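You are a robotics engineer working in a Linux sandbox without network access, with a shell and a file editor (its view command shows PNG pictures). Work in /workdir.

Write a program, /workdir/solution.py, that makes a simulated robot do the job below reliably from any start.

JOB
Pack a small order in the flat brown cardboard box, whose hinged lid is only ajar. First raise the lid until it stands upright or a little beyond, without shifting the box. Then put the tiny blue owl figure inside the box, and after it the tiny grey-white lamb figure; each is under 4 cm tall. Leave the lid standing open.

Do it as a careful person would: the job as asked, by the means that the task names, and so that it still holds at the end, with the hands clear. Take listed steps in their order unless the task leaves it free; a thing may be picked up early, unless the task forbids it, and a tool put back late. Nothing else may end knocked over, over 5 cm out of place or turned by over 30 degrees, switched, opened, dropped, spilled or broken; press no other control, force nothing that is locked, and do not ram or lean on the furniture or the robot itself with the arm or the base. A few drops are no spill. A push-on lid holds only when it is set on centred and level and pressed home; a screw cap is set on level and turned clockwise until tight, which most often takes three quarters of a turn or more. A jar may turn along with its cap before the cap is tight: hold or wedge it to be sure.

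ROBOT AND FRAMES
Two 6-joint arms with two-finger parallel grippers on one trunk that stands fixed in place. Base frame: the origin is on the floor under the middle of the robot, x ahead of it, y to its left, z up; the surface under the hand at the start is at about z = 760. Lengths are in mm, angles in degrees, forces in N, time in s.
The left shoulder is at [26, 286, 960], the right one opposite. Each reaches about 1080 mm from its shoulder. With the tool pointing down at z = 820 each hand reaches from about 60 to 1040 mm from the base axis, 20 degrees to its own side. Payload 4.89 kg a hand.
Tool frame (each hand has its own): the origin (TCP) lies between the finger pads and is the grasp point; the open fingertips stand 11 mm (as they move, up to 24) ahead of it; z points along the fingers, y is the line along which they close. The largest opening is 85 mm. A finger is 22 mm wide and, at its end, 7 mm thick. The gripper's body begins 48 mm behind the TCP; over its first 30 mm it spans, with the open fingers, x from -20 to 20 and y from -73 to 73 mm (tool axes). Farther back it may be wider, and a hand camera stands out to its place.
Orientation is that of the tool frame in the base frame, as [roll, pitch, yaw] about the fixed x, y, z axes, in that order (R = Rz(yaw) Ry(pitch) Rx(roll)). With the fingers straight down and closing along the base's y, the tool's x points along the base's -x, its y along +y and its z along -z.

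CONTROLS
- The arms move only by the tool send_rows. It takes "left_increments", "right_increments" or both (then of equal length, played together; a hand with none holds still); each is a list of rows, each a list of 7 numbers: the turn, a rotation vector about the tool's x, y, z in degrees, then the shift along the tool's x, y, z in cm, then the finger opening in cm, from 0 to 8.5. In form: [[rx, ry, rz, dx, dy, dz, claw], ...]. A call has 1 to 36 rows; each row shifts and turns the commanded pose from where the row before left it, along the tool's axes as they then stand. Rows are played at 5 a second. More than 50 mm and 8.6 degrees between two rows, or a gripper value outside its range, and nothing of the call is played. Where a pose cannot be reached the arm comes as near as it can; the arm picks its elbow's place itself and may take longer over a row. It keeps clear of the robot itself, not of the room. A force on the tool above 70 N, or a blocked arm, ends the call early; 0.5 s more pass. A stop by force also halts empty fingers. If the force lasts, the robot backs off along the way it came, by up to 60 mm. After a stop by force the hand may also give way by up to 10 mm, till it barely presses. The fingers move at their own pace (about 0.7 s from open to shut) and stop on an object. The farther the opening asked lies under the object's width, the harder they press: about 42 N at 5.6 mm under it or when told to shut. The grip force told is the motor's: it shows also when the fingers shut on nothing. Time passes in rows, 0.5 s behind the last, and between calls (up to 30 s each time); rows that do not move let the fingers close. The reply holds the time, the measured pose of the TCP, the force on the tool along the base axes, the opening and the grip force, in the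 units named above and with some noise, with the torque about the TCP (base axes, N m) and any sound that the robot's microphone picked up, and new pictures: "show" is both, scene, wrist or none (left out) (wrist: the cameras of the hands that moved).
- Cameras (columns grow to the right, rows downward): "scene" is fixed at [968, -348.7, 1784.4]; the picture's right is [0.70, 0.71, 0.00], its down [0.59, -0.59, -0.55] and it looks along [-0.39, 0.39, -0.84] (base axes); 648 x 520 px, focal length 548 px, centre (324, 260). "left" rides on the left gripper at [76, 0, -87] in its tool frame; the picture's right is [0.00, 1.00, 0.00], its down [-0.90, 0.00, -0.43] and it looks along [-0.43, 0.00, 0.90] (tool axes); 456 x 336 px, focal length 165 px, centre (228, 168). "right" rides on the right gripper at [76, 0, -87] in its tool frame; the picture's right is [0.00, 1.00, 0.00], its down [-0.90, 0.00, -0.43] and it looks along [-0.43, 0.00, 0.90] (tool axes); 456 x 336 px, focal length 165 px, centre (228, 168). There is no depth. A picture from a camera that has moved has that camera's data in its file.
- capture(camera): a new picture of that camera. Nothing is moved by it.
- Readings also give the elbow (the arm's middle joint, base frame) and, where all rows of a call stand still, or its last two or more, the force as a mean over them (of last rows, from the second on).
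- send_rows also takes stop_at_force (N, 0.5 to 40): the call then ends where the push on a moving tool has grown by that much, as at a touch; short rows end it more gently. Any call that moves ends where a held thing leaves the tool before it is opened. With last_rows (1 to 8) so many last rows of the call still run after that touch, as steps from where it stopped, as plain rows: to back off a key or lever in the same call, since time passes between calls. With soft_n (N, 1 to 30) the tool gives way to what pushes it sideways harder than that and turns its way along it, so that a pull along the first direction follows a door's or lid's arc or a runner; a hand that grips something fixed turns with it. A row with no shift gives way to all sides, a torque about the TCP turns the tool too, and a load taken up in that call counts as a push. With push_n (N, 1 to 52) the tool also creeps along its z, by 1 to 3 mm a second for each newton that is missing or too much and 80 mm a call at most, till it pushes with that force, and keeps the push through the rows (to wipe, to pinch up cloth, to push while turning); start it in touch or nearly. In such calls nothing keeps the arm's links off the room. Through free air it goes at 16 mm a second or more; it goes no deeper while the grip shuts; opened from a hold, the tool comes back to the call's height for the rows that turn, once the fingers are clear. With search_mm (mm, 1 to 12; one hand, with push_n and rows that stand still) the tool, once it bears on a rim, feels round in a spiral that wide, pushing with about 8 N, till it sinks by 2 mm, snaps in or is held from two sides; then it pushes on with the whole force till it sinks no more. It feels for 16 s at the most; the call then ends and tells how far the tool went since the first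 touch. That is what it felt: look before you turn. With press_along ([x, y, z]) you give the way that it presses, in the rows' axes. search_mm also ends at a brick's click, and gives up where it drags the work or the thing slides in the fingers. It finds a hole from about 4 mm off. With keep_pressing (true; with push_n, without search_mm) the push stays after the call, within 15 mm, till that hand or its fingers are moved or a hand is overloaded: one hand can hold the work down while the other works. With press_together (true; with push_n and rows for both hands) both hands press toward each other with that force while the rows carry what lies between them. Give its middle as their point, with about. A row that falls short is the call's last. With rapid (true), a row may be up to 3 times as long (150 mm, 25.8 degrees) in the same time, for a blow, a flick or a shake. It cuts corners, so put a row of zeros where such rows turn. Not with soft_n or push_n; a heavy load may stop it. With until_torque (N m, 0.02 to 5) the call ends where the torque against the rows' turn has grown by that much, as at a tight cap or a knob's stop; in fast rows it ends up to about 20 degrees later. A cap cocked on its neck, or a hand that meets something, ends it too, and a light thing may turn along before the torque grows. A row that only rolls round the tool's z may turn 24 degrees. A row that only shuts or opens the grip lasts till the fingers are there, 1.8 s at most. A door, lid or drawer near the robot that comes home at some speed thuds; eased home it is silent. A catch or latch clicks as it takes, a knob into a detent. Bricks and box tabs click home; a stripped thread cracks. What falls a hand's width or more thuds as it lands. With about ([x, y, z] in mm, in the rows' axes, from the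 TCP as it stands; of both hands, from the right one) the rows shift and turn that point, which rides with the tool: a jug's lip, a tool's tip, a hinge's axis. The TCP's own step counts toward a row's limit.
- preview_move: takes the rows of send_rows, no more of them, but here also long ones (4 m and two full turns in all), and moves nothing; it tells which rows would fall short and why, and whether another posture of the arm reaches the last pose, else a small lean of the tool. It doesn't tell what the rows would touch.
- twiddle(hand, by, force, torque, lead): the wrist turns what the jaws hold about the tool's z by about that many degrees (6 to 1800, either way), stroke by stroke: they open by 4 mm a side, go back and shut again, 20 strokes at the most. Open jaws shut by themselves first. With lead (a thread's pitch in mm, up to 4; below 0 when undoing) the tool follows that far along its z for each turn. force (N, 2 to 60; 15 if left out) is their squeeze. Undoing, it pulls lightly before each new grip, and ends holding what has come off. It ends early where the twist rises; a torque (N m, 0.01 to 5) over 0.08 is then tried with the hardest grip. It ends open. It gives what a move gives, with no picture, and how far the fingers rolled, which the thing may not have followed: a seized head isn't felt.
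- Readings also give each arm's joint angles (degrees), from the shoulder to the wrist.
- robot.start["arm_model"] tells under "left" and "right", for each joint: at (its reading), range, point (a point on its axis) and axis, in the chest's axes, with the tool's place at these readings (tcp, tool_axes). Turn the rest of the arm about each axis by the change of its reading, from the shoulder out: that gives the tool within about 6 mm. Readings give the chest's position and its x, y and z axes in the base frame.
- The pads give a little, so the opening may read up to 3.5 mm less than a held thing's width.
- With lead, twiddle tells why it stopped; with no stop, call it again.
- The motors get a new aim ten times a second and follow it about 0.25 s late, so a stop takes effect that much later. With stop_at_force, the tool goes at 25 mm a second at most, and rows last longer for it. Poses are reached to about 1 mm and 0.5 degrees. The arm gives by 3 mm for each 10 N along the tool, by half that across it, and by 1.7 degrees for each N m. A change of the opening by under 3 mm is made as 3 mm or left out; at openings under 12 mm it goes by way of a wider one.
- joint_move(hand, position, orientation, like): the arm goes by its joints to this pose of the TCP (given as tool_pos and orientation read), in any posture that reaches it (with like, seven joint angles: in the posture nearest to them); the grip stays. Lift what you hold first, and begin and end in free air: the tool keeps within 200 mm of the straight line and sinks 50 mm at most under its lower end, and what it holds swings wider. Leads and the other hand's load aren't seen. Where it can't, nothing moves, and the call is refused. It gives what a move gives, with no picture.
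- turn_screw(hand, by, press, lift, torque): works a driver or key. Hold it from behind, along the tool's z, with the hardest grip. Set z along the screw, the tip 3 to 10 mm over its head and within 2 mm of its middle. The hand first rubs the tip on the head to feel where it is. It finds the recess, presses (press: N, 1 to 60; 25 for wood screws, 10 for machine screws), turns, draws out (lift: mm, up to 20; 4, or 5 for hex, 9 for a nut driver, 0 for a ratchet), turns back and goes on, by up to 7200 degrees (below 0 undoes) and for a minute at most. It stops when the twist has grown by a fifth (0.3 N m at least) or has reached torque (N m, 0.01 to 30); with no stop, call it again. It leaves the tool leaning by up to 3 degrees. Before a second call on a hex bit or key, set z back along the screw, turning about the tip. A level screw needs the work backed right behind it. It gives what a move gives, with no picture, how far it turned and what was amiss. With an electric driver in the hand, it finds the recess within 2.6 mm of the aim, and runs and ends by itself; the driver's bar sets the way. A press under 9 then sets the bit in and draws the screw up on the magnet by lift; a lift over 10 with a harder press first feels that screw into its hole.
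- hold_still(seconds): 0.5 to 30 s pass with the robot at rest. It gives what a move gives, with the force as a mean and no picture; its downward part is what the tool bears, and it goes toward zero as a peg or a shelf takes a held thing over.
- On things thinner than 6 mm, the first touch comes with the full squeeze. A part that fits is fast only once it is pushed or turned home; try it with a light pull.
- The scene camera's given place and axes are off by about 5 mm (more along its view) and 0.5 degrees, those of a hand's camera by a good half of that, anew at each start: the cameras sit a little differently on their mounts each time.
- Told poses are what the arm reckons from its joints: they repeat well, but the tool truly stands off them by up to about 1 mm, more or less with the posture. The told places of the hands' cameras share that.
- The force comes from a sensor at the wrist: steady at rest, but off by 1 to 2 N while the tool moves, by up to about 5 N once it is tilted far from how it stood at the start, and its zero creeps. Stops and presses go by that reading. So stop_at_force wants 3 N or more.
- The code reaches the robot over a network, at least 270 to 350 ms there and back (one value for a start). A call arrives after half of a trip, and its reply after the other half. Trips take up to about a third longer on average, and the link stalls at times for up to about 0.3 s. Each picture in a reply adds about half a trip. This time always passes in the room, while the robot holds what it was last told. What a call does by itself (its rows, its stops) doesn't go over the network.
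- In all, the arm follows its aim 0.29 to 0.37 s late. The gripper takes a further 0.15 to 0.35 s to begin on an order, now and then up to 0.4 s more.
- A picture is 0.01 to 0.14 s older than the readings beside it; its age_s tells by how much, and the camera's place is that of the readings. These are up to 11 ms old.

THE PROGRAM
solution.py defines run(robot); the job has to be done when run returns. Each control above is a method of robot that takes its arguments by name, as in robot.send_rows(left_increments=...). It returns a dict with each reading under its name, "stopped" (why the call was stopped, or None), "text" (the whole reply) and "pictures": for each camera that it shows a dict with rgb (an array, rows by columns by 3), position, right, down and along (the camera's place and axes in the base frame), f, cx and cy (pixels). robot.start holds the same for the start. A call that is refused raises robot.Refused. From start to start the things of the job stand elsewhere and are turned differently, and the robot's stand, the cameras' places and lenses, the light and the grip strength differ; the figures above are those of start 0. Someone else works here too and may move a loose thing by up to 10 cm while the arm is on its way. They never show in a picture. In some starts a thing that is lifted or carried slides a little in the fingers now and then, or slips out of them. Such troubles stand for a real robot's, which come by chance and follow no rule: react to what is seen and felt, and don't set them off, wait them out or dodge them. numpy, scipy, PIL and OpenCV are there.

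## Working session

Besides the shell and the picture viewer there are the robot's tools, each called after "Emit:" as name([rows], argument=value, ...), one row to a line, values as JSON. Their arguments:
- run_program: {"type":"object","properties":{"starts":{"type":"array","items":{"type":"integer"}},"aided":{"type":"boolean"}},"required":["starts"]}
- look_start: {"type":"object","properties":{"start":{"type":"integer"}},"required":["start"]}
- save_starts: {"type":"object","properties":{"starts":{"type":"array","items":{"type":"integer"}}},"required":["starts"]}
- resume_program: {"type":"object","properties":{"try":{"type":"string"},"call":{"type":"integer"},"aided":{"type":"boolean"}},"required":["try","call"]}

Start 0 reads:
clock: 0.0
left_tool_pos: [435.4, 186.3, 1239.8]
left_orientation: [179.9, 0.0, 179.8]
left_contact_force: [0.0, 0.0, 0.0]
left_moment: [0.0, 0.0, 0.0]
left_width: 85.2
left_gripper_force: 0.0
left_joint angles: [14.3, -7.8, 0.0, 82.9, 75.1, 90.1, 14.1]
left_elbow: [1.9, 426.9, 1381.0]
right_tool_pos: [521.1, -206.3, 1163.2]
right_orientation: [-180.0, 0.0, -180.0]
right_contact_force: [0.0, 0.0, 0.0]
right_moment: [0.0, 0.0, 0.0]
right_width: 85.2
right_gripper_force: 0.1
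right_joint angles: [9.6, -0.1, 0.0, 87.2, 87.0, 90.0, 9.6]
right_elbow: [57.9, -412.9, 1385.1]
chest position: [-0.1, 0.1, 960.1]
chest axes: [[1.0, -0.0002, 0.0], [0.0002, 1.0, 0.0], [0.0, 0.0, 1.0]]
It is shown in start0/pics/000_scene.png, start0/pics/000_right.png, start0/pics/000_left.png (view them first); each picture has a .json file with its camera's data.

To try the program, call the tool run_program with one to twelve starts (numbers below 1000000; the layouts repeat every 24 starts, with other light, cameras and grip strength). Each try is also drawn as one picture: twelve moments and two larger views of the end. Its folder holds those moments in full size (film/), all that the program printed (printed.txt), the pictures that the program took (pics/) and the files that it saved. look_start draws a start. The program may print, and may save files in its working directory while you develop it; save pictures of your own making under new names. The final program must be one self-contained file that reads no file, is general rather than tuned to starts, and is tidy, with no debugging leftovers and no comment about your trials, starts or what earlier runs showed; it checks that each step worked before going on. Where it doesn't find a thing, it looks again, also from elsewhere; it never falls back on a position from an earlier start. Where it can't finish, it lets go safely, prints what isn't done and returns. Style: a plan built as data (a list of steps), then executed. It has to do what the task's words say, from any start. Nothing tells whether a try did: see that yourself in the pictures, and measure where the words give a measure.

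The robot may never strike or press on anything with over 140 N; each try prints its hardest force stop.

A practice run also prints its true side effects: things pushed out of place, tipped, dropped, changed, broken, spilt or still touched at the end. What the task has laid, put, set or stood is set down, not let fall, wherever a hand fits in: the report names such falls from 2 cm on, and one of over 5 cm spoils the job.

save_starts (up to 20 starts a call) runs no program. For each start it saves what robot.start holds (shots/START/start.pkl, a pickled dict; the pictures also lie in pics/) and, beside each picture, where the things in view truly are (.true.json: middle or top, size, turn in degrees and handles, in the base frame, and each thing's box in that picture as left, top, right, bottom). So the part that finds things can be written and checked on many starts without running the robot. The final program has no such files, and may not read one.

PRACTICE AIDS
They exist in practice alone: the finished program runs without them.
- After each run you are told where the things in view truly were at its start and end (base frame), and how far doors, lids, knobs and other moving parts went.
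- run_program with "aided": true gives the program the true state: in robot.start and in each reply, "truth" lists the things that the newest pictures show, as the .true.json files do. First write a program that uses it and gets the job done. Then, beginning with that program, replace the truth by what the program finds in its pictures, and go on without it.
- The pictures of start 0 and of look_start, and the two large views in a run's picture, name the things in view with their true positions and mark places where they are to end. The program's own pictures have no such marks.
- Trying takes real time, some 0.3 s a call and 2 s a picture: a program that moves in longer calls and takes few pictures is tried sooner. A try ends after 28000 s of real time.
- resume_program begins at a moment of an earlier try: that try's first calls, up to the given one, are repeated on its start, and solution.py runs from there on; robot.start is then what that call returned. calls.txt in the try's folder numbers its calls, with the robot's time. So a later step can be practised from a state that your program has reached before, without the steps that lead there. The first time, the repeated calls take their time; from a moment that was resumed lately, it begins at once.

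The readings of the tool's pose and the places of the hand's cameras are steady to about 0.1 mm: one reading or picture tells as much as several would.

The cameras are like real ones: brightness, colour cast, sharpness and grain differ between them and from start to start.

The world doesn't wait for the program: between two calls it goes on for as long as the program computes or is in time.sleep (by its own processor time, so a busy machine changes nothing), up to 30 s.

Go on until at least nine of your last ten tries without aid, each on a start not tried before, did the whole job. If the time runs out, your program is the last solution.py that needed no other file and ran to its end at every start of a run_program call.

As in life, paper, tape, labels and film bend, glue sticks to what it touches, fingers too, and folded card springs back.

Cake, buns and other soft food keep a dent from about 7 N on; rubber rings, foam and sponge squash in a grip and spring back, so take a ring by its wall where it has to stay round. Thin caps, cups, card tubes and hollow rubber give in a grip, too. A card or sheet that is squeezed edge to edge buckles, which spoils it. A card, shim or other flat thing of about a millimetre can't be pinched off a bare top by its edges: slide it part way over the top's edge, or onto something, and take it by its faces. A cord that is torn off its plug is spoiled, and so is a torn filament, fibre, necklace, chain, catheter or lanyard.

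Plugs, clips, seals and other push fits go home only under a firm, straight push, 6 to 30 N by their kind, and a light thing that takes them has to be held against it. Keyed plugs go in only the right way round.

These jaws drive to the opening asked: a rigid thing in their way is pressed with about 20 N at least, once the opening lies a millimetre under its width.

```bash
cd /workdir; ls -laR . | head -50; cat start0/pics/*.json; nproc; python3 -c "import cv2, scipy, numpy; print(cv2.__version__, scipy.__version__, numpy.__version__)"
```

```text
.:
total 16
drwxr-xr-x  4 agent agent 4096 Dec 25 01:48 .
drwxr-xr-x 22 root  root  4096 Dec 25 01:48 ..
drwxr-xr-x  2 agent agent 4096 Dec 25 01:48 pics
drwxr-xr-x  3 agent agent 4096 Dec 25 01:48 start0

./pics:
total 8
drwxr-xr-x 2 agent agent 4096 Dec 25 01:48 .
drwxr-xr-x 4 agent agent 4096 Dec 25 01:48 ..

./start0:
total 12
drwxr-xr-x 3 agent agent 4096 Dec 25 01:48 .
drwxr-xr-x 4 agent agent 4096 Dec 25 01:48 ..
drwxr-xr-x 2 agent agent 4096 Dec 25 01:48 pics

./start0/pics:
total 1024
drwxr-xr-x 2 agent agent   4096 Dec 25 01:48 .
drwxr-xr-x 3 agent agent   4096 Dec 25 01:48 ..
-rw-r--r-- 1 agent agent    195 Jan  1  1970 000_left.json
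-rw-r--r-- 1 agent agent 245935 Jan  1  1970 000_left.png
-rw-r--r-- 1 agent agent    193 Jan  1  1970 000_right.json
-rw-r--r-- 1 agent agent 226557 Jan  1  1970 000_right.png
-rw-r--r-- 1 agent agent    195 Jan  1  1970 000_scene.json
-rw-r--r-- 1 agent agent 545000 Jan  1  1970 000_scene.png
{"position": [358.6, 187.4, 1326.5], "right": [0.0023, 1.0, -0.0004], "down": [0.9026, -0.0018, 0.4304], "along": [0.4304, -0.0013, -0.9026], "f": 165.3, "cx": 228.0, "cy": 168.0, "age_s": 0.071}{"position": [443.7, -205.5, 1250.2], "right": [-0.001, 1.0, -0.0021], "down": [0.903, 0.0018, 0.4296], "along": [0.4296, -0.0014, -0.903], "f": 165.3, "cx": 228.0, "cy": 168.0, "age_s": 0.089}{"position": [968.0, -348.7, 1784.4], "right": [0.7046, 0.7096, 0.0], "down": [0.593, -0.5889, -0.5491], "along": [-0.3896, 0.3869, -0.8358], "f": 548.1, "cx": 324.0, "cy": 260.0, "age_s": 0.098}2
4.12.0 1.16.1 2.3.5
```

View /workdir/start0/pics/000_scene.png

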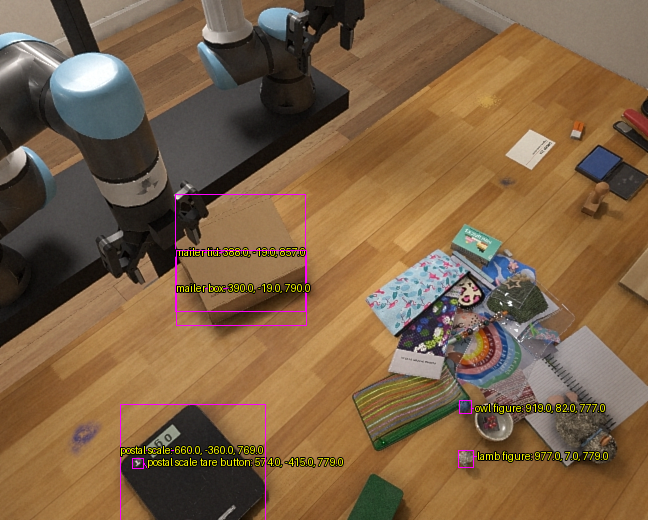

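View /workdir/start0/pics/000_right.png

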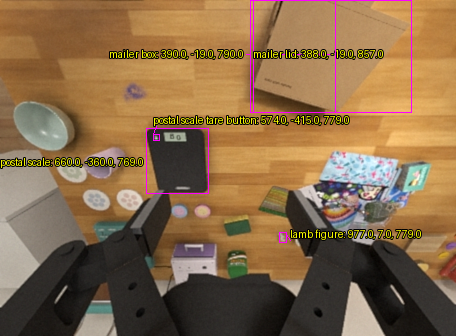

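View /workdir/start0/pics/000_left.png

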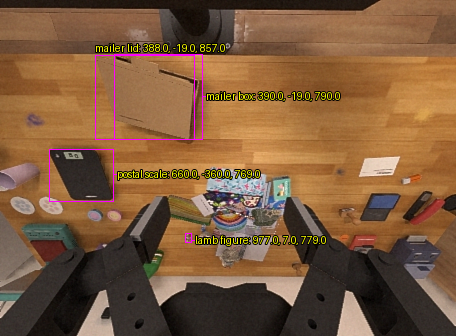

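Emit:
save_starts(starts=[0,1,2,3,4,5,6,7,8,9,10,11,12,13,14,15,16,17,18,19])

```text
shots/0: start.pkl, pics/000_scene.true.json, pics/000_right.true.json, pics/000_left.true.json
shots/1: start.pkl, pics/000_scene.true.json, pics/000_right.true.json, pics/000_left.true.json
shots/2: start.pkl, pics/000_scene.true.json, pics/000_right.true.json, pics/000_left.true.json
shots/3: start.pkl, pics/000_scene.true.json, pics/000_right.true.json, pics/000_left.true.json
shots/4: start.pkl, pics/000_scene.true.json, pics/000_right.true.json, pics/000_left.true.json
shots/5: start.pkl, pics/000_scene.true.json, pics/000_right.true.json, pics/000_left.true.json
shots/6: start.pkl, pics/000_scene.true.json, pics/000_right.true.json, pics/000_left.true.json
shots/7: start.pkl, pics/000_scene.true.json, pics/000_right.true.json, pics/000_left.true.json
shots/8: start.pkl, pics/000_scene.true.json, pics/000_right.true.json, pics/000_left.true.json
shots/9: start.pkl, pics/000_scene.true.json, pics/000_right.true.json, pics/000_left.true.json
shots/10: start.pkl, pics/000_scene.true.json, pics/000_right.true.json, pics/000_left.true.json
shots/11: start.pkl, pics/000_scene.true.json, pics/000_right.true.json, pics/000_left.true.json
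shots/12: start.pkl, pics/000_scene.true.json, pics/000_right.true.json, pics/000_left.true.json
shots/13: start.pkl, pics/000_scene.true.json, pics/000_right.true.json, pics/000_left.true.json
shots/14: start.pkl, pics/000_scene.true.json, pics/000_right.true.json, pics/000_left.true.json
shots/15: start.pkl, pics/000_scene.true.json, pics/000_right.true.json, pics/000_left.true.json
shots/16: start.pkl, pics/000_scene.true.json, pics/000_right.true.json, pics/000_left.true.json
shots/17: start.pkl, pics/000_scene.true.json, pics/000_right.true.json, pics/000_left.true.json
shots/18: start.pkl, pics/000_scene.true.json, pics/000_right.true.json, pics/000_left.true.json
shots/19: start.pkl, pics/000_scene.true.json, pics/000_right.true.json, pics/000_left.true.json
```

Emit:
save_starts(starts=[20,21,22,23])

```text
shots/20: start.pkl, pics/000_scene.true.json, pics/000_right.true.json, pics/000_left.true.json
shots/21: start.pkl, pics/000_scene.true.json, pics/000_right.true.json, pics/000_left.true.json
shots/22: start.pkl, pics/000_scene.true.json, pics/000_right.true.json, pics/000_left.true.json
shots/23: start.pkl, pics/000_scene.true.json, pics/000_right.true.json, pics/000_left.true.json
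```

```bash
cd /workdir; ls shots/0 shots/0/pics; cat shots/0/pics/000_scene.true.json; echo; python3 -c "
import pickle
d=pickle.load(open('shots/0/start.pkl','rb'))
for k,v in d.items():
    if k=='pictures':
        for c,p in v.items(): print(c,{a:(b if a!='rgb' else b.shape) for a,b in p.items()})
    else: print(k,repr(v))
"
```

```text
shots/0:
pics
start.pkl

shots/0/pics:
000_left.json
000_left.png
000_left.true.json
000_right.json
000_right.png
000_right.true.json
000_scene.json
000_scene.png
000_scene.true.json
{"time_s": 0.0, "things": [{"name": "mailer lid", "centre": [388.0, -19.0, 857.0], "handles": [[309.0, 2.0, 895.0]], "moves": "turns", "axis": [0.26, 0.97, 0.0], "pivot": [472.0, -41.0, 821.0], "now": 23.6, "shut_open": [0.0, 115.0], "box": [175, 194, 305, 311]}, {"name": "owl figure", "centre": [919.0, 82.0, 777.0], "size": [19.0, 17.0, 34.0], "yaw": -148.0, "tilt": 0, "foot_top_z": [760.0, 794.0], "box": [459, 400, 471, 413]}, {"name": "lamb figure", "centre": [977.0, 7.0, 779.0], "size": [22.0, 19.0, 38.0], "yaw": -130.0, "tilt": 0, "foot_top_z": [760.0, 798.0], "box": [458, 450, 473, 467]}, {"name": "postal scale tare button", "centre": [574.0, -415.0, 779.0], "handles": [[574.0, -415.0, 781.0]], "moves": "slides", "axis": [0.0, 0.0, -1.0], "now": -0.0, "shut_open": [0.0, 2.0], "box": [132, 458, 143, 468]}, {"name": "postal scale", "centre": [660.0, -360.0, 769.0], "size": [170.0, 220.0, 18.0], "yaw": -90.0, "tilt": 0, "foot_top_z": [760.0, 778.0], "box": [120, 404, 265, 520]}, {"name": "mailer box", "centre": [390.0, -19.0, 790.0], "size": [220.0, 170.0, 60.0], "yaw": -105.0, "tilt": 0, "foot_top_z": [760.0, 820.0], "box": [176, 250, 306, 325]}]}
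stopped None
text 'clock: 0.0\nleft_tool_pos: [435.4, 186.3, 1239.8]\nleft_orientation: [179.9, 0.0, 179.8]\nleft_contact_force: [0.0, 0.0, 0.0]\nleft_moment: [0.0, 0.0, 0.0]\nleft_width: 85.2\nleft_gripper_force: 0.0\nleft_joint angles: [14.3, -7.8, 0.0, 82.9, 75.1, 90.1, 14.1]\nleft_elbow: [1.9, 426.9, 1381.0]\nright_tool_pos: [521.1, -206.3, 1163.2]\nright_orientation: [-180.0, 0.0, -180.0]\nright_contact_force: [0.0, 0.0, 0.0]\nright_moment: [0.0, 0.0, 0.0]\nright_width: 85.2\nright_gripper_force: 0.1\nright_joint angles: [9.6, -0.1, 0.0, 87.2, 87.0, 90.0, 9.6]\nright_elbow: [57.9, -412.9, 1385.1]\nchest position: [-0.1, 0.1, 960.1]\nchest axes: [[1.0, -0.0002, 0.0], [0.0002, 1.0, 0.0], [0.0, 0.0, 1.0]]'
clock 0.0
left_tool_pos [435.4, 186.3, 1239.8]
left_orientation [179.9, 0.0, 179.8]
left_contact_force [0.0, 0.0, 0.0]
left_moment [0.0, 0.0, 0.0]
left_width 85.2
left_gripper_force 0.0
left_joint angles [14.3, -7.8, 0.0, 82.9, 75.1, 90.1, 14.1]
left_elbow [1.9, 426.9, 1381.0]
right_tool_pos [521.1, -206.3, 1163.2]
right_orientation [-180.0, 0.0, -180.0]
right_contact_force [0.0, 0.0, 0.0]
right_moment [0.0, 0.0, 0.0]
right_width 85.2
right_gripper_force 0.1
right_joint angles [9.6, -0.1, 0.0, 87.2, 87.0, 90.0, 9.6]
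right_elbow [57.9, -412.9, 1385.1]
chest position [-0.1, 0.1, 960.1]
chest axes [[1.0, -0.0002, 0.0], [0.0002, 1.0, 0.0], [0.0, 0.0, 1.0]]
scene {'position': array([ 968. , -348.7, 1784.4]), 'right': array([0.7046, 0.7096, 0.    ]), 'down': array([ 0.593 , -0.5889, -0.5491]), 'along': array([-0.3896,  0.3869, -0.8358]), 'f': 548.1, 'cx': 324.0, 'cy': 260.0, 'age_s': 0.098, 'rgb': (520, 648, 3)}
right {'position': array([ 443.7, -205.5, 1250.2]), 'right': array([-0.001 ,  1.    , -0.0021]), 'down': array([0.903 , 0.0018, 0.4296]), 'along': array([ 0.4296, -0.0014, -0.903 ]), 'f': 165.3, 'cx': 228.0, 'cy': 168.0, 'age_s': 0.089, 'rgb': (336, 456, 3)}
left {'position': array([ 358.6,  187.4, 1326.5]), 'right': array([ 2.3e-03,  1.0e+00, -4.0e-04]), 'down': array([ 0.9026, -0.0018,  0.4304]), 'along': array([ 0.4304, -0.0013, -0.9026]), 'f': 165.3, 'cx': 228.0, 'cy': 168.0, 'age_s': 0.071, 'rgb': (336, 456, 3)}
arm_model {'left': {'at': [14.27, -7.81, 0.0, 82.92, 75.15, 90.06, 14.12], 'range': [[-170.0, 170.0], [-95.0, 112.0], [0.0, 0.0], [2.0, 164.0], [-66.0, 273.0], [-170.0, 170.0], [-175.0, 175.0]], 'point': [[60.0, 420.0, 0.0], [26.0, 286.3, 0.0], [26.0, 286.3, 0.0], [2.3, 427.4, 421.1], [369.5, 334.1, 521.8], [338.2, 211.0, 521.8], [435.2, 186.4, 421.8]], 'axis': [[0.0, 0.0, -1.0], [0.2465, 0.9691, 0.0], [0.0, 0.0, 0.0], [0.2465, 0.9691, 0.0], [-0.2465, -0.9691, 0.0], [0.9691, -0.2465, 0.0005], [-0.0008, -0.001, 1.0]], 'slides': [False, False, False, False, False, False, False], 'tcp': [435.3, 186.6, 279.8], 'tool_axes': [[-1.0, 0.0026, -0.0008], [0.0026, 1.0, 0.001], [0.0008, 0.001, -1.0]]}, 'right': {'at': [9.6, -0.14, 0.0, 87.2, 87.02, 90.04, 9.57], 'range': [[-170.0, 170.0], [-95.0, 112.0], [0.0, 0.0], [2.0, 164.0], [-66.0, 273.0], [-170.0, 170.0], [-175.0, 175.0]],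 'point': [[60.0, -420.0, 0.0], [37.0, -283.9, 0.0], [37.0, -283.9, 0.0], [57.8, -413.3, 425.0], [443.8, -348.0, 445.1], [422.6, -222.8, 445.1], [521.2, -206.2, 345.1]], 'axis': [[0.0, 0.0, 1.0], [-0.1667, 0.986, 0.0], [0.0, 0.0, 0.0], [-0.1667, 0.986, 0.0], [0.1667, -0.986, 0.0], [-0.986, -0.1667, 0.0006], [-0.0004, -0.0008, -1.0]], 'slides': [False, False, False, False, False, False, False], 'tcp': [521.1, -206.3, 203.0], 'tool_axes': [[-1.0, -0.0004, 0.0004], [-0.0004, 1.0, -0.0008], [-0.0004, -0.0008, -1.0]]}}
```

```bash
cd /workdir; mkdir -p dev; python3 -c "
from PIL import Image, ImageDraw
import pickle
for g in range(4):
    W=Image.new('RGB',(648*3,520*2))
    for i in range(6):
        s=g*6+i
        d=pickle.load(open(f'shots/{s}/start.pkl','rb'))
        im=Image.fromarray(d['pictures']['scene']['rgb'])
        ImageDraw.Draw(im).text((5,5),str(s),fill=(255,255,0))
        W.paste(im,((i%3)*648,(i//3)*520))
    W.save(f'dev/sheet{g}.png')
"
```

```text
(no output)
```

View /workdir/dev/sheet0.png

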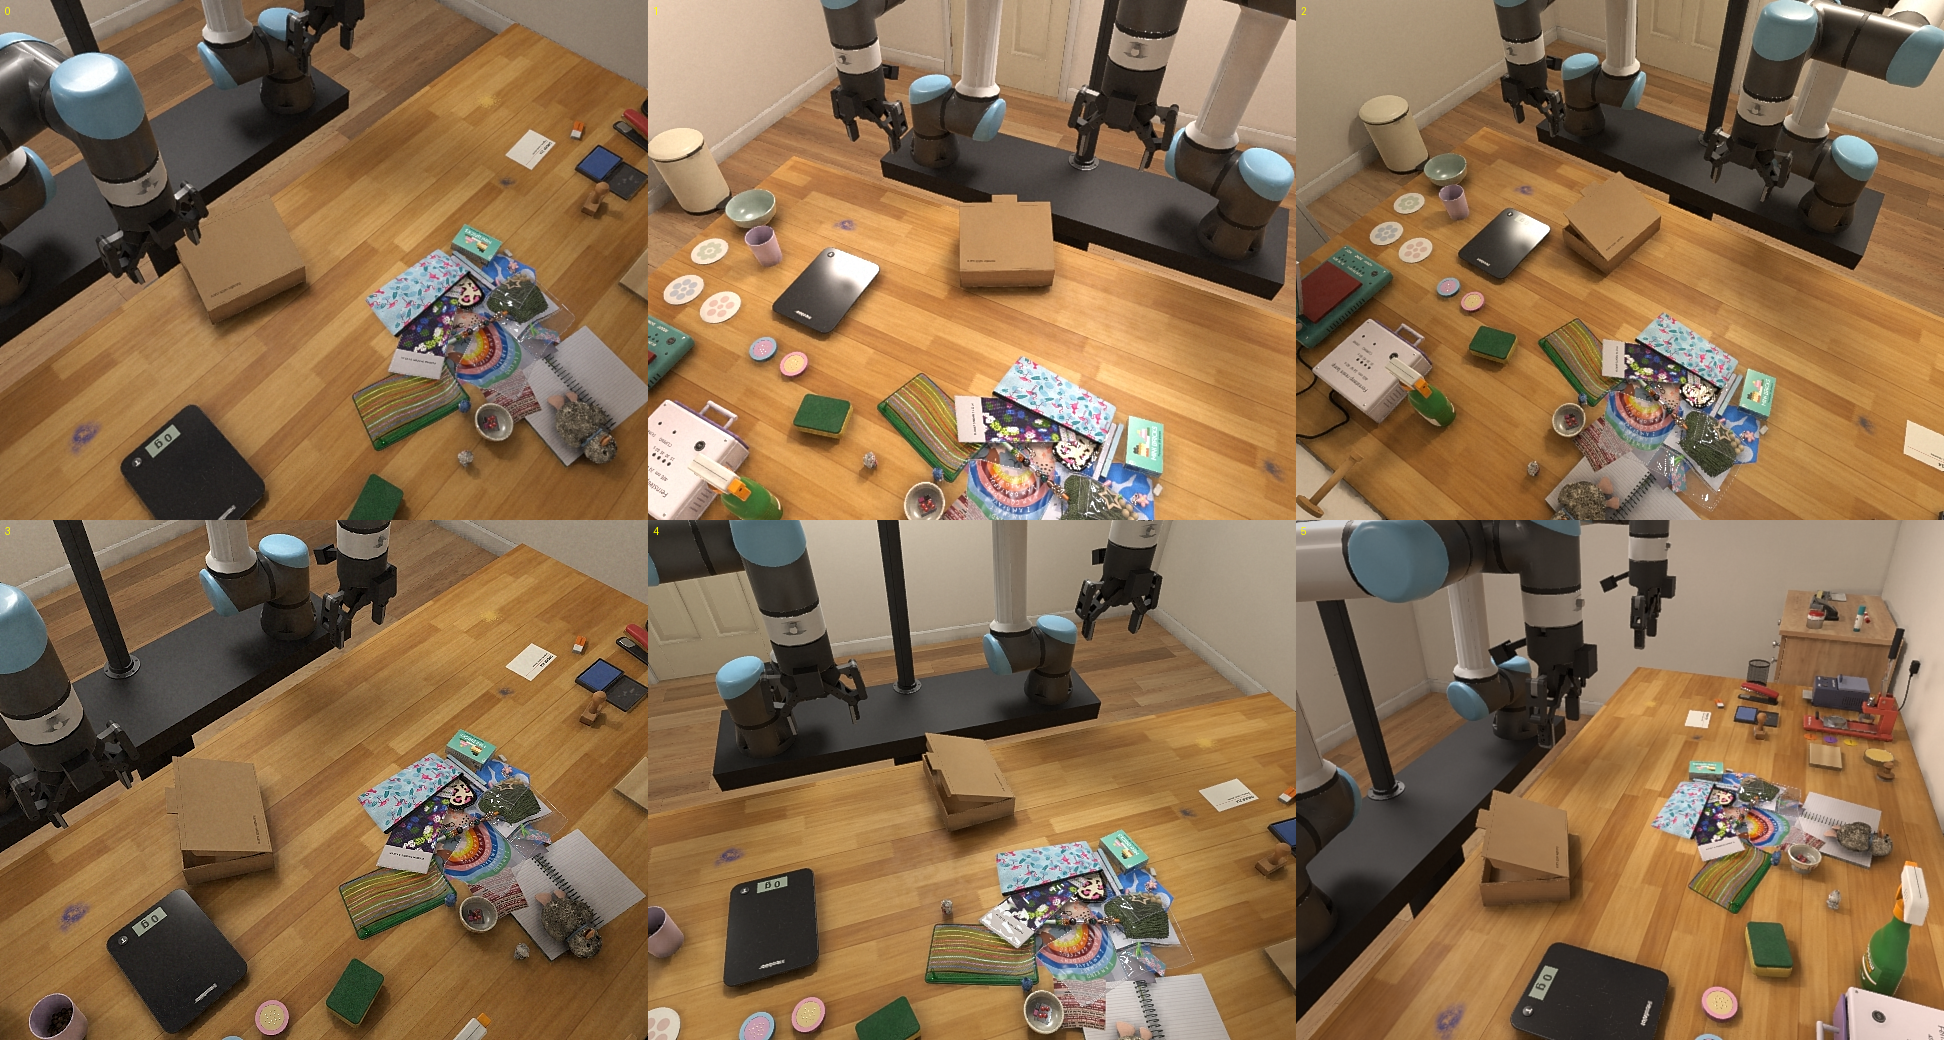

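View /workdir/dev/sheet1.png

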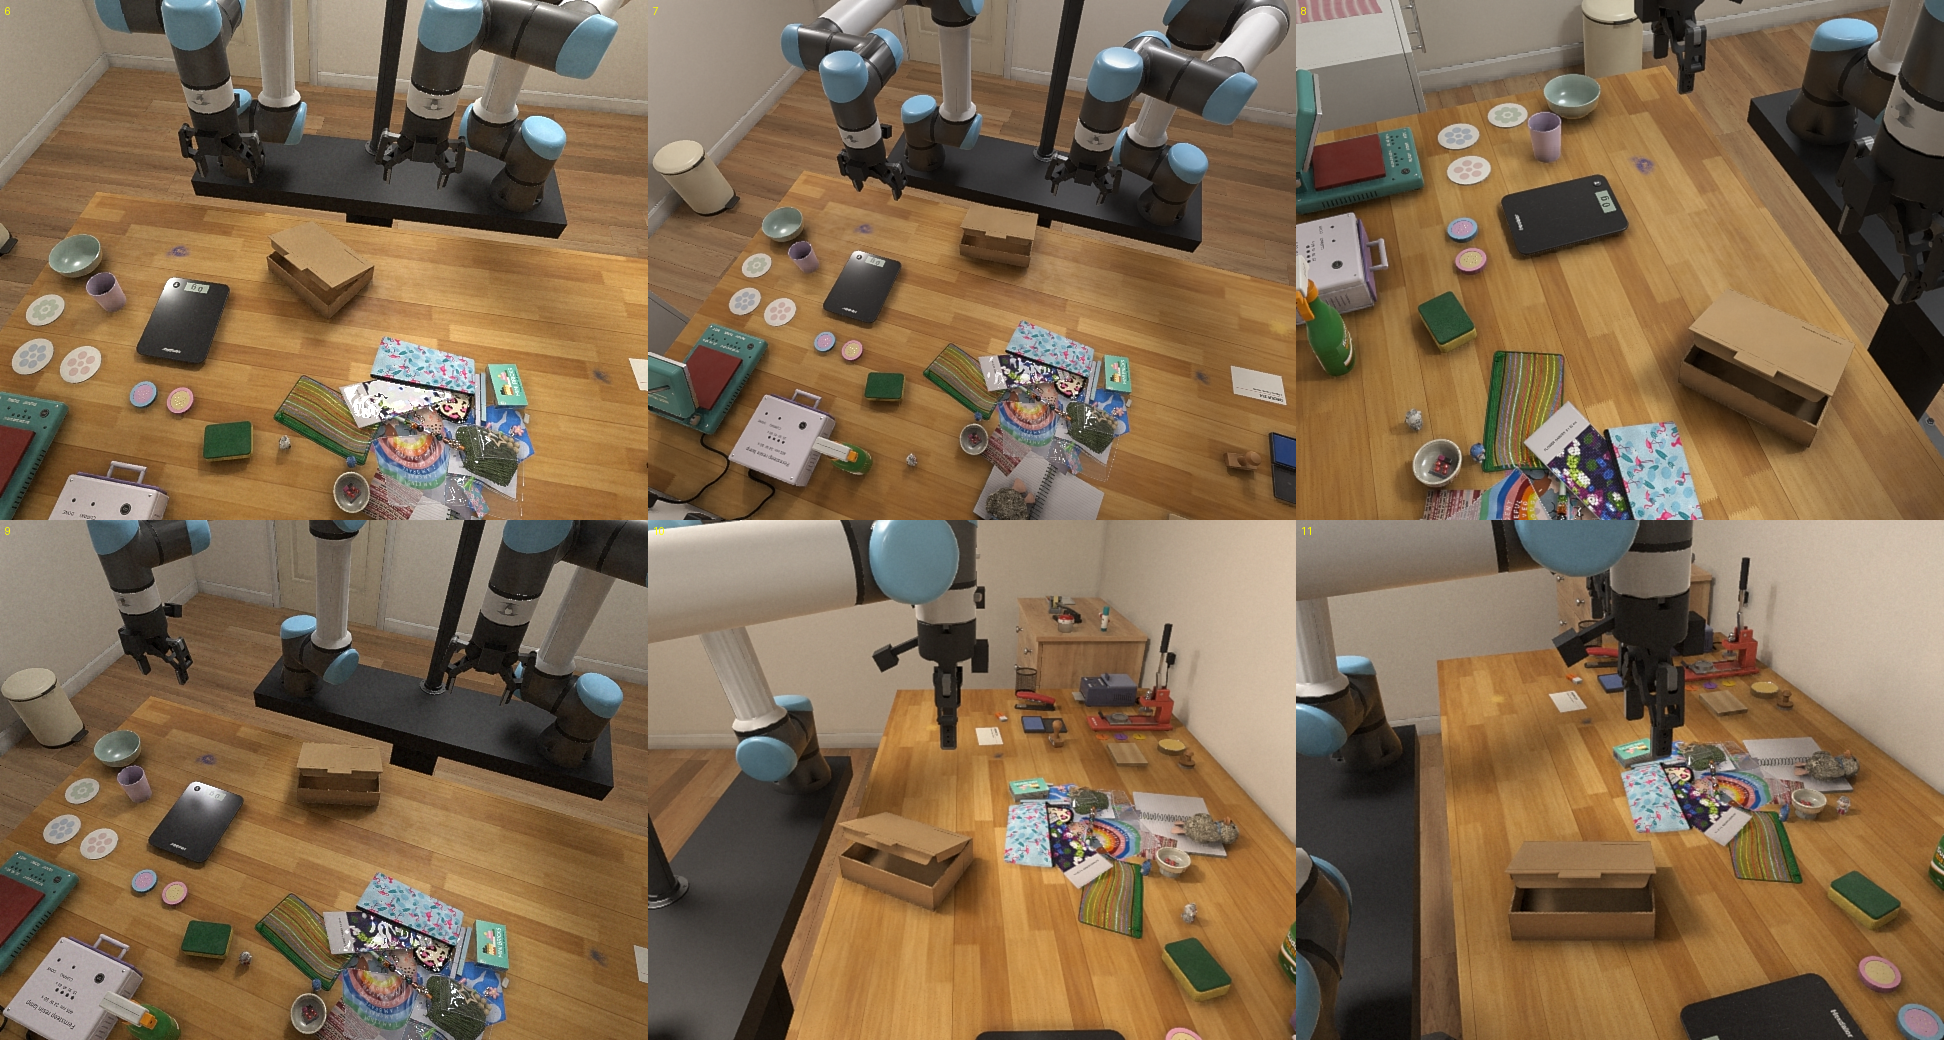

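```bash
cd /workdir; python3 -c "
import json,pickle,glob
for s in range(24):
    T={}
    for c in ['left','right','scene']:
        for t in json.load(open(f'shots/{s}/pics/000_{c}.true.json'))['things']: T[t['name']]=t; 
    sc=[t['name'] for t in json.load(open(f'shots/{s}/pics/000_scene.true.json'))['things']]
    d=pickle.load(open(f'shots/{s}/start.pkl','rb'))
    b=T['mailer box'];l=T['mailer lid']
    o=T.get('owl figure',{});m=T.get('lamb figure',{})
    print(s,'box',b['centre'],b['size'],b['yaw'],'lid',l['now'],l['shut_open'],'owl',o.get('centre'),o.get('size'),o.get('yaw'),'lamb',m.get('centre'),m.get('size'),m.get('yaw'), set(T)-set(sc))
    print('    ',d['left_tool_pos'],d['right_tool_pos'],d['chest position'],d['pictures']['scene']['position'],d['pictures']['scene']['f'],d['pictures']['left']['f'])
"
```

```text
0 box [390.0, -19.0, 790.0] [220.0, 170.0, 60.0] -105.0 lid 23.6 [0.0, 115.0] owl [919.0, 82.0, 777.0] [19.0, 17.0, 34.0] -148.0 lamb [977.0, 7.0, 779.0] [22.0, 19.0, 38.0] -130.0 set()
     [435.4, 186.3, 1239.8] [521.1, -206.3, 1163.2] [-0.1, 0.1, 960.1] [ 968.  -348.7 1784.4] 548.1 165.3
1 box [339.0, -69.0, 790.0] [220.0, 170.0, 60.0] -63.0 lid 23.6 [0.0, 115.0] owl [869.0, 32.0, 777.0] [19.0, 17.0, 34.0] -148.0 lamb [902.0, -90.0, 779.0] [22.0, 19.0, 38.0] -145.0 set()
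     [452.6, 140.4, 1224.1] [477.4, -294.8, 1137.5] [-0.1, -0.1, 959.9] [1085.3  209.5 1658.6] 471.6 165.3
2 box [426.0, -71.0, 790.0] [220.0, 170.0, 60.0] -10.0 lid 23.6 [0.0, 115.0] owl [869.0, 132.0, 777.0] [19.0, 17.0, 34.0] -148.0 lamb [1035.0, 130.0, 779.0] [22.0, 19.0, 38.0] -152.0 set()
     [498.6, 255.3, 1166.2] [525.0, -196.4, 1147.6] [0.1, -0.0, 960.0] [1126.3  383.9 1710.6] 439.1 165.3Traceback (most recent call last):
  File "<string>", line 9, in <module>
    b=T['mailer box'];l=T['mailer lid']
      ~^^^^^^^^^^^^^^
KeyError: 'mailer box'
```

```bash
cd /workdir; python3 -c "
import json,pickle,glob
for s in range(24):
    T={}
    for c in ['left','right','scene']:
        for t in json.load(open(f'shots/{s}/pics/000_{c}.true.json'))['things']: T[t['name']]=t; 
    sc=[t['name'] for t in json.load(open(f'shots/{s}/pics/000_scene.true.json'))['things']]
    d=pickle.load(open(f'shots/{s}/start.pkl','rb'))
    b=T.get('mailer box',{});l=T.get('mailer lid',{})
    o=T.get('owl figure',{});m=T.get('lamb figure',{})
    print(s,'box',b.get('centre'),b.get('size'),b.get('yaw'),'lid',l.get('now'),l.get('centre'),l.get('axis'),'owl',o.get('centre'),o.get('yaw'),'lamb',m.get('centre'),m.get('yaw'), set(T)-set(sc))
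    print('    ',d['left_tool_pos'],d['right_tool_pos'],d['pictures']['scene']['position'],d['pictures']['scene']['f'],d['pictures']['left']['f'], T.get('postal scale',{}).get('centre'),T.get('postal scale',{}).get('yaw'))
"
```

```text
0 box [390.0, -19.0, 790.0] [220.0, 170.0, 60.0] -105.0 lid 23.6 [388.0, -19.0, 857.0] [0.26, 0.97, 0.0] owl [919.0, 82.0, 777.0] -148.0 lamb [977.0, 7.0, 779.0] -130.0 set()
     [435.4, 186.3, 1239.8] [521.1, -206.3, 1163.2] [ 968.  -348.7 1784.4] 548.1 165.3 [660.0, -360.0, 769.0] -90.0
1 box [339.0, -69.0, 790.0] [220.0, 170.0, 60.0] -63.0 lid 23.6 [337.0, -70.0, 857.0] [-0.45, 0.89, 0.0] owl [869.0, 32.0, 777.0] -148.0 lamb [902.0, -90.0, 779.0] -145.0 set()
     [452.6, 140.4, 1224.1] [477.4, -294.8, 1137.5] [1085.3  209.5 1658.6] 471.6 165.3 [610.0, -410.0, 769.0] -90.0
2 box [426.0, -71.0, 790.0] [220.0, 170.0, 60.0] -10.0 lid 23.6 [426.0, -73.0, 857.0] [-0.98, 0.18, 0.0] owl [869.0, 132.0, 777.0] -148.0 lamb [1035.0, 130.0, 779.0] -152.0 set()
     [498.6, 255.3, 1166.2] [525.0, -196.4, 1147.6] [1126.3  383.9 1710.6] 439.1 165.3 [610.0, -310.0, 769.0] -90.0
3 box None None None lid 23.6 [446.0, -87.0, 857.0] [-0.87, 0.49, 0.0] owl [869.0, 132.0, 777.0] -148.0 lamb [1019.0, 147.0, 779.0] 163.0 set()
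     [522.3, 203.8, 1165.9] [541.5, -293.9, 1175.1] [1056.4 -355.2 1793.7] 582.3 165.3 [610.0, -310.0, 769.0] -90.0
4 box None None None lid 23.6 [368.0, 62.0, 857.0] [-1.0, -0.05, 0.0] owl [869.0, 32.0, 777.0] -148.0 lamb [679.0, -68.0, 779.0] 28.0 set()
     [466.8, 309.9, 1222.9] [517.4, -214.3, 1169.5] [1122.5 -153.2 1615.7] 448.8 165.3 None None
5 box [362.0, -97.0, 790.0] [220.0, 170.0, 60.0] -65.0 lid 23.6 [360.0, -98.0, 857.0] [-0.42, 0.91, 0.0] owl [869.0, 82.0, 777.0] -148.0 lamb [985.0, -11.0, 779.0] -135.0 set()
     [529.5, 183.5, 1198.4] [515.8, -218.1, 1180.1] [ 804.7 -807.8 1496.8] 496.4 165.3 [610.0, -360.0, 769.0] -90.0
6 box [419.0, -108.0, 790.0] [220.0, 170.0, 60.0] 55.0 lid 23.6 [421.0, -109.0, 857.0] [-0.57, -0.82, 0.0] owl [869.0, 32.0, 777.0] -148.0 lamb [856.0, -106.0, 779.0] -14.0 set()
     [468.6, 75.6, 1169.3] [492.3, -267.9, 1157.4] [1070.8    5.5 1700.8] 429.0 165.3 [610.0, -410.0, 769.0] -90.0
7 box None None None lid 23.6 [320.0, -65.0, 857.0] [0.08, -1.0, 0.0] owl [869.0, 32.0, 777.0] -148.0 lamb [1010.0, -89.0, 779.0] -141.0 set()
     [458.0, 124.9, 1187.1] [552.4, -301.2, 1164.2] [1075.8   87.5 1826.8] 398.1 165.3 [610.0, -410.0, 769.0] -90.0
8 box None None None lid 23.6 [457.0, 91.0, 857.0] [0.64, -0.77, 0.0] owl [919.0, 82.0, 777.0] -148.0 lamb [998.0, 0.0, 779.0] 17.0 set()
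     [501.4, 251.2, 1229.4] [531.3, -178.3, 1180.7] [ 880.   581.7 1710.9] 683.6 165.3 None None
9 box None [208.0, 158.0] 108.0 lid 23.6 [389.0, -163.0, 857.0] [0.31, -0.95, 0.0] owl [919.0, -18.0, 777.0] -148.0 lamb [925.0, -176.0, 779.0] 127.0 set()
     [461.2, 110.6, 1214.9] [560.0, -503.3, 1156.1] [1116.5   69.2 1692.6] 418.6 165.3 [660.0, -460.0, 769.0] -90.0
10 box [369.0, 105.0, 790.0] [220.0, 170.0, 60.0] -27.0 lid 23.6 [368.0, 103.0, 857.0] [-0.89, 0.45, 0.0] owl [869.0, 82.0, 777.0] -148.0 lamb [908.0, -49.0, 779.0] 64.0 set()
     [478.8, 291.7, 1178.9] [468.9, -73.0, 1173.0] [ 489.8 -718.9 1466.4] 496.0 165.3 None None
11 box [434.0, -131.0, 790.0] [220.0, 170.0, 60.0] -16.0 lid 23.6 [433.0, -133.0, 857.0] [-0.96, 0.28, 0.0] owl [869.0, -18.0, 777.0] -148.0 lamb [996.0, -30.0, 779.0] -49.0 set()
     [543.3, 137.3, 1148.2] [477.4, -294.0, 1162.8] [ 293.3 -823.9 1459.2] 578.4 165.3 [610.0, -460.0, 769.0] -90.0
12 box None None None lid 23.6 [393.0, -6.0, 857.0] [-0.76, -0.65, 0.0] owl [869.0, 32.0, 777.0] -148.0 lamb [866.0, -52.0, 779.0] -13.0 set()
     [603.7, 324.9, 1143.3] [509.1, -234.3, 1141.3] [1117.2  339.1 1588.1] 497.4 165.3 [610.0, -410.0, 769.0] -90.0
13 box [428.0, 72.0, 790.0] [220.0, 170.0, 60.0] 159.0 lid 23.6 [429.0, 74.0, 857.0] [0.94, -0.35, 0.0] owl [869.0, 32.0, 777.0] -148.0 lamb [766.0, -147.0, 779.0] -10.0 set()
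     [526.4, 194.6, 1161.1] [514.7, -222.8, 1174.7] [ 981.  -531.2 1536.2] 566.7 165.3 None None
14 box [505.0, -137.0, 790.0] [220.0, 170.0, 60.0] -14.0 lid 23.6 [505.0, -139.0, 857.0] [-0.97, 0.24, 0.0] owl [869.0, 82.0, 777.0] -148.0 lamb [938.0, -86.0, 779.0] 84.0 set()
     [546.0, 126.1, 1150.9] [550.7, -307.5, 1187.2] [ 878.2  344.1 1690.7] 558.9 165.3 [610.0, -360.0, 769.0] -90.0
15 box None None None lid 23.6 [420.0, 9.0, 857.0] [-0.43, 0.9, 0.0] owl [869.0, 32.0, 777.0] -148.0 lamb [903.0, -30.0, 779.0] -38.0 set()
     [524.8, 197.5, 1197.7] [439.8, -177.0, 1226.2] [1126.1   67.2 1671.4] 456.4 165.3 None None
16 box None [208.0, 158.0] 43.0 lid 23.6 [327.0, 22.0, 857.0] [-0.73, -0.69, 0.0] owl [869.0, 82.0, 777.0] -148.0 lamb [990.0, -30.0, 779.0] -120.0 set()
     [481.0, 287.3, 1201.1] [457.4, -126.4, 1201.1] [1037.9 -494.7 1635. ] 502.1 165.3 None None
17 box [417.0, -75.0, 790.0] [220.0, 170.0, 60.0] 20.0 lid 23.6 [418.0, -77.0, 857.0] [-0.94, -0.34, 0.0] owl [869.0, 32.0, 777.0] -148.0 lamb [886.0, -83.0, 779.0] 23.0 set()
     [541.6, 145.3, 1148.9] [511.3, -341.2, 1232.0] [ 114.6 -781.4 1457.1] 621.7 165.3 None None
18 box None None None lid 23.6 [315.0, -41.0, 857.0] [0.97, 0.24, 0.0] owl [869.0, 82.0, 777.0] -148.0 lamb [939.0, -37.0, 779.0] -127.0 set()
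     [517.0, 216.6, 1153.3] [477.5, -293.4, 1230.8] [1057.   -54.5 1771. ] 413.9 165.3 None None
19 box None None None lid 23.6 [350.0, -27.0, 857.0] [0.55, -0.83, 0.0] owl [869.0, -18.0, 777.0] -148.0 lamb [991.0, -107.0, 779.0] -72.0 set()
     [540.6, 148.4, 1155.2] [516.3, -219.3, 1201.2] [ 918.4 -621.5 1699.6] 602.2 165.3 None None
20 box [561.0, -140.0, 790.0] [220.0, 170.0, 60.0] -103.0 lid 23.6 [559.0, -140.0, 857.0] [0.22, 0.98, 0.0] owl [919.0, 32.0, 777.0] -148.0 lamb [935.0, -94.0, 779.0] 51.0 set()
     [548.2, 116.7, 1141.5] [531.4, -324.2, 1168.5] [1042.8  179.6 1690. ] 496.2 165.3 [660.0, -410.0, 769.0] -90.0
21 box None None None lid 23.6 [331.0, -151.0, 857.0] [-0.98, 0.19, 0.0] owl [869.0, 32.0, 777.0] -148.0 lamb [908.0, -36.0, 779.0] 173.0 set()
     [458.3, 121.4, 1227.3] [556.1, -394.6, 1153.1] [1047.7 -551.2 1627.5] 578.3 165.3 [610.0, -410.0, 769.0] -90.0
22 box [560.0, -211.0, 790.0] [220.0, 170.0, 60.0] -178.0 lid 23.6 [560.0, -209.0, 857.0] [1.0, 0.04, 0.0] owl [869.0, 32.0, 777.0] -148.0 lamb [917.0, -85.0, 779.0] -93.0 set()
     [470.3, 61.2, 1174.7] [471.3, -303.6, 1204.4] [ 974.2 -555.3 1634.1] 622.0 165.3 None None
23 box None [208.0, 158.0] 136.0 lid 23.6 [443.0, -107.0, 857.0] [0.72, -0.7, 0.0] owl [869.0, 82.0, 777.0] -148.0 lamb [960.0, -34.0, 779.0] 130.0 set()
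     [529.8, 182.3, 1140.5] [474.7, -297.7, 1238.2] [1123.7  607.1 1941.8] 709.8 165.3 None None
```

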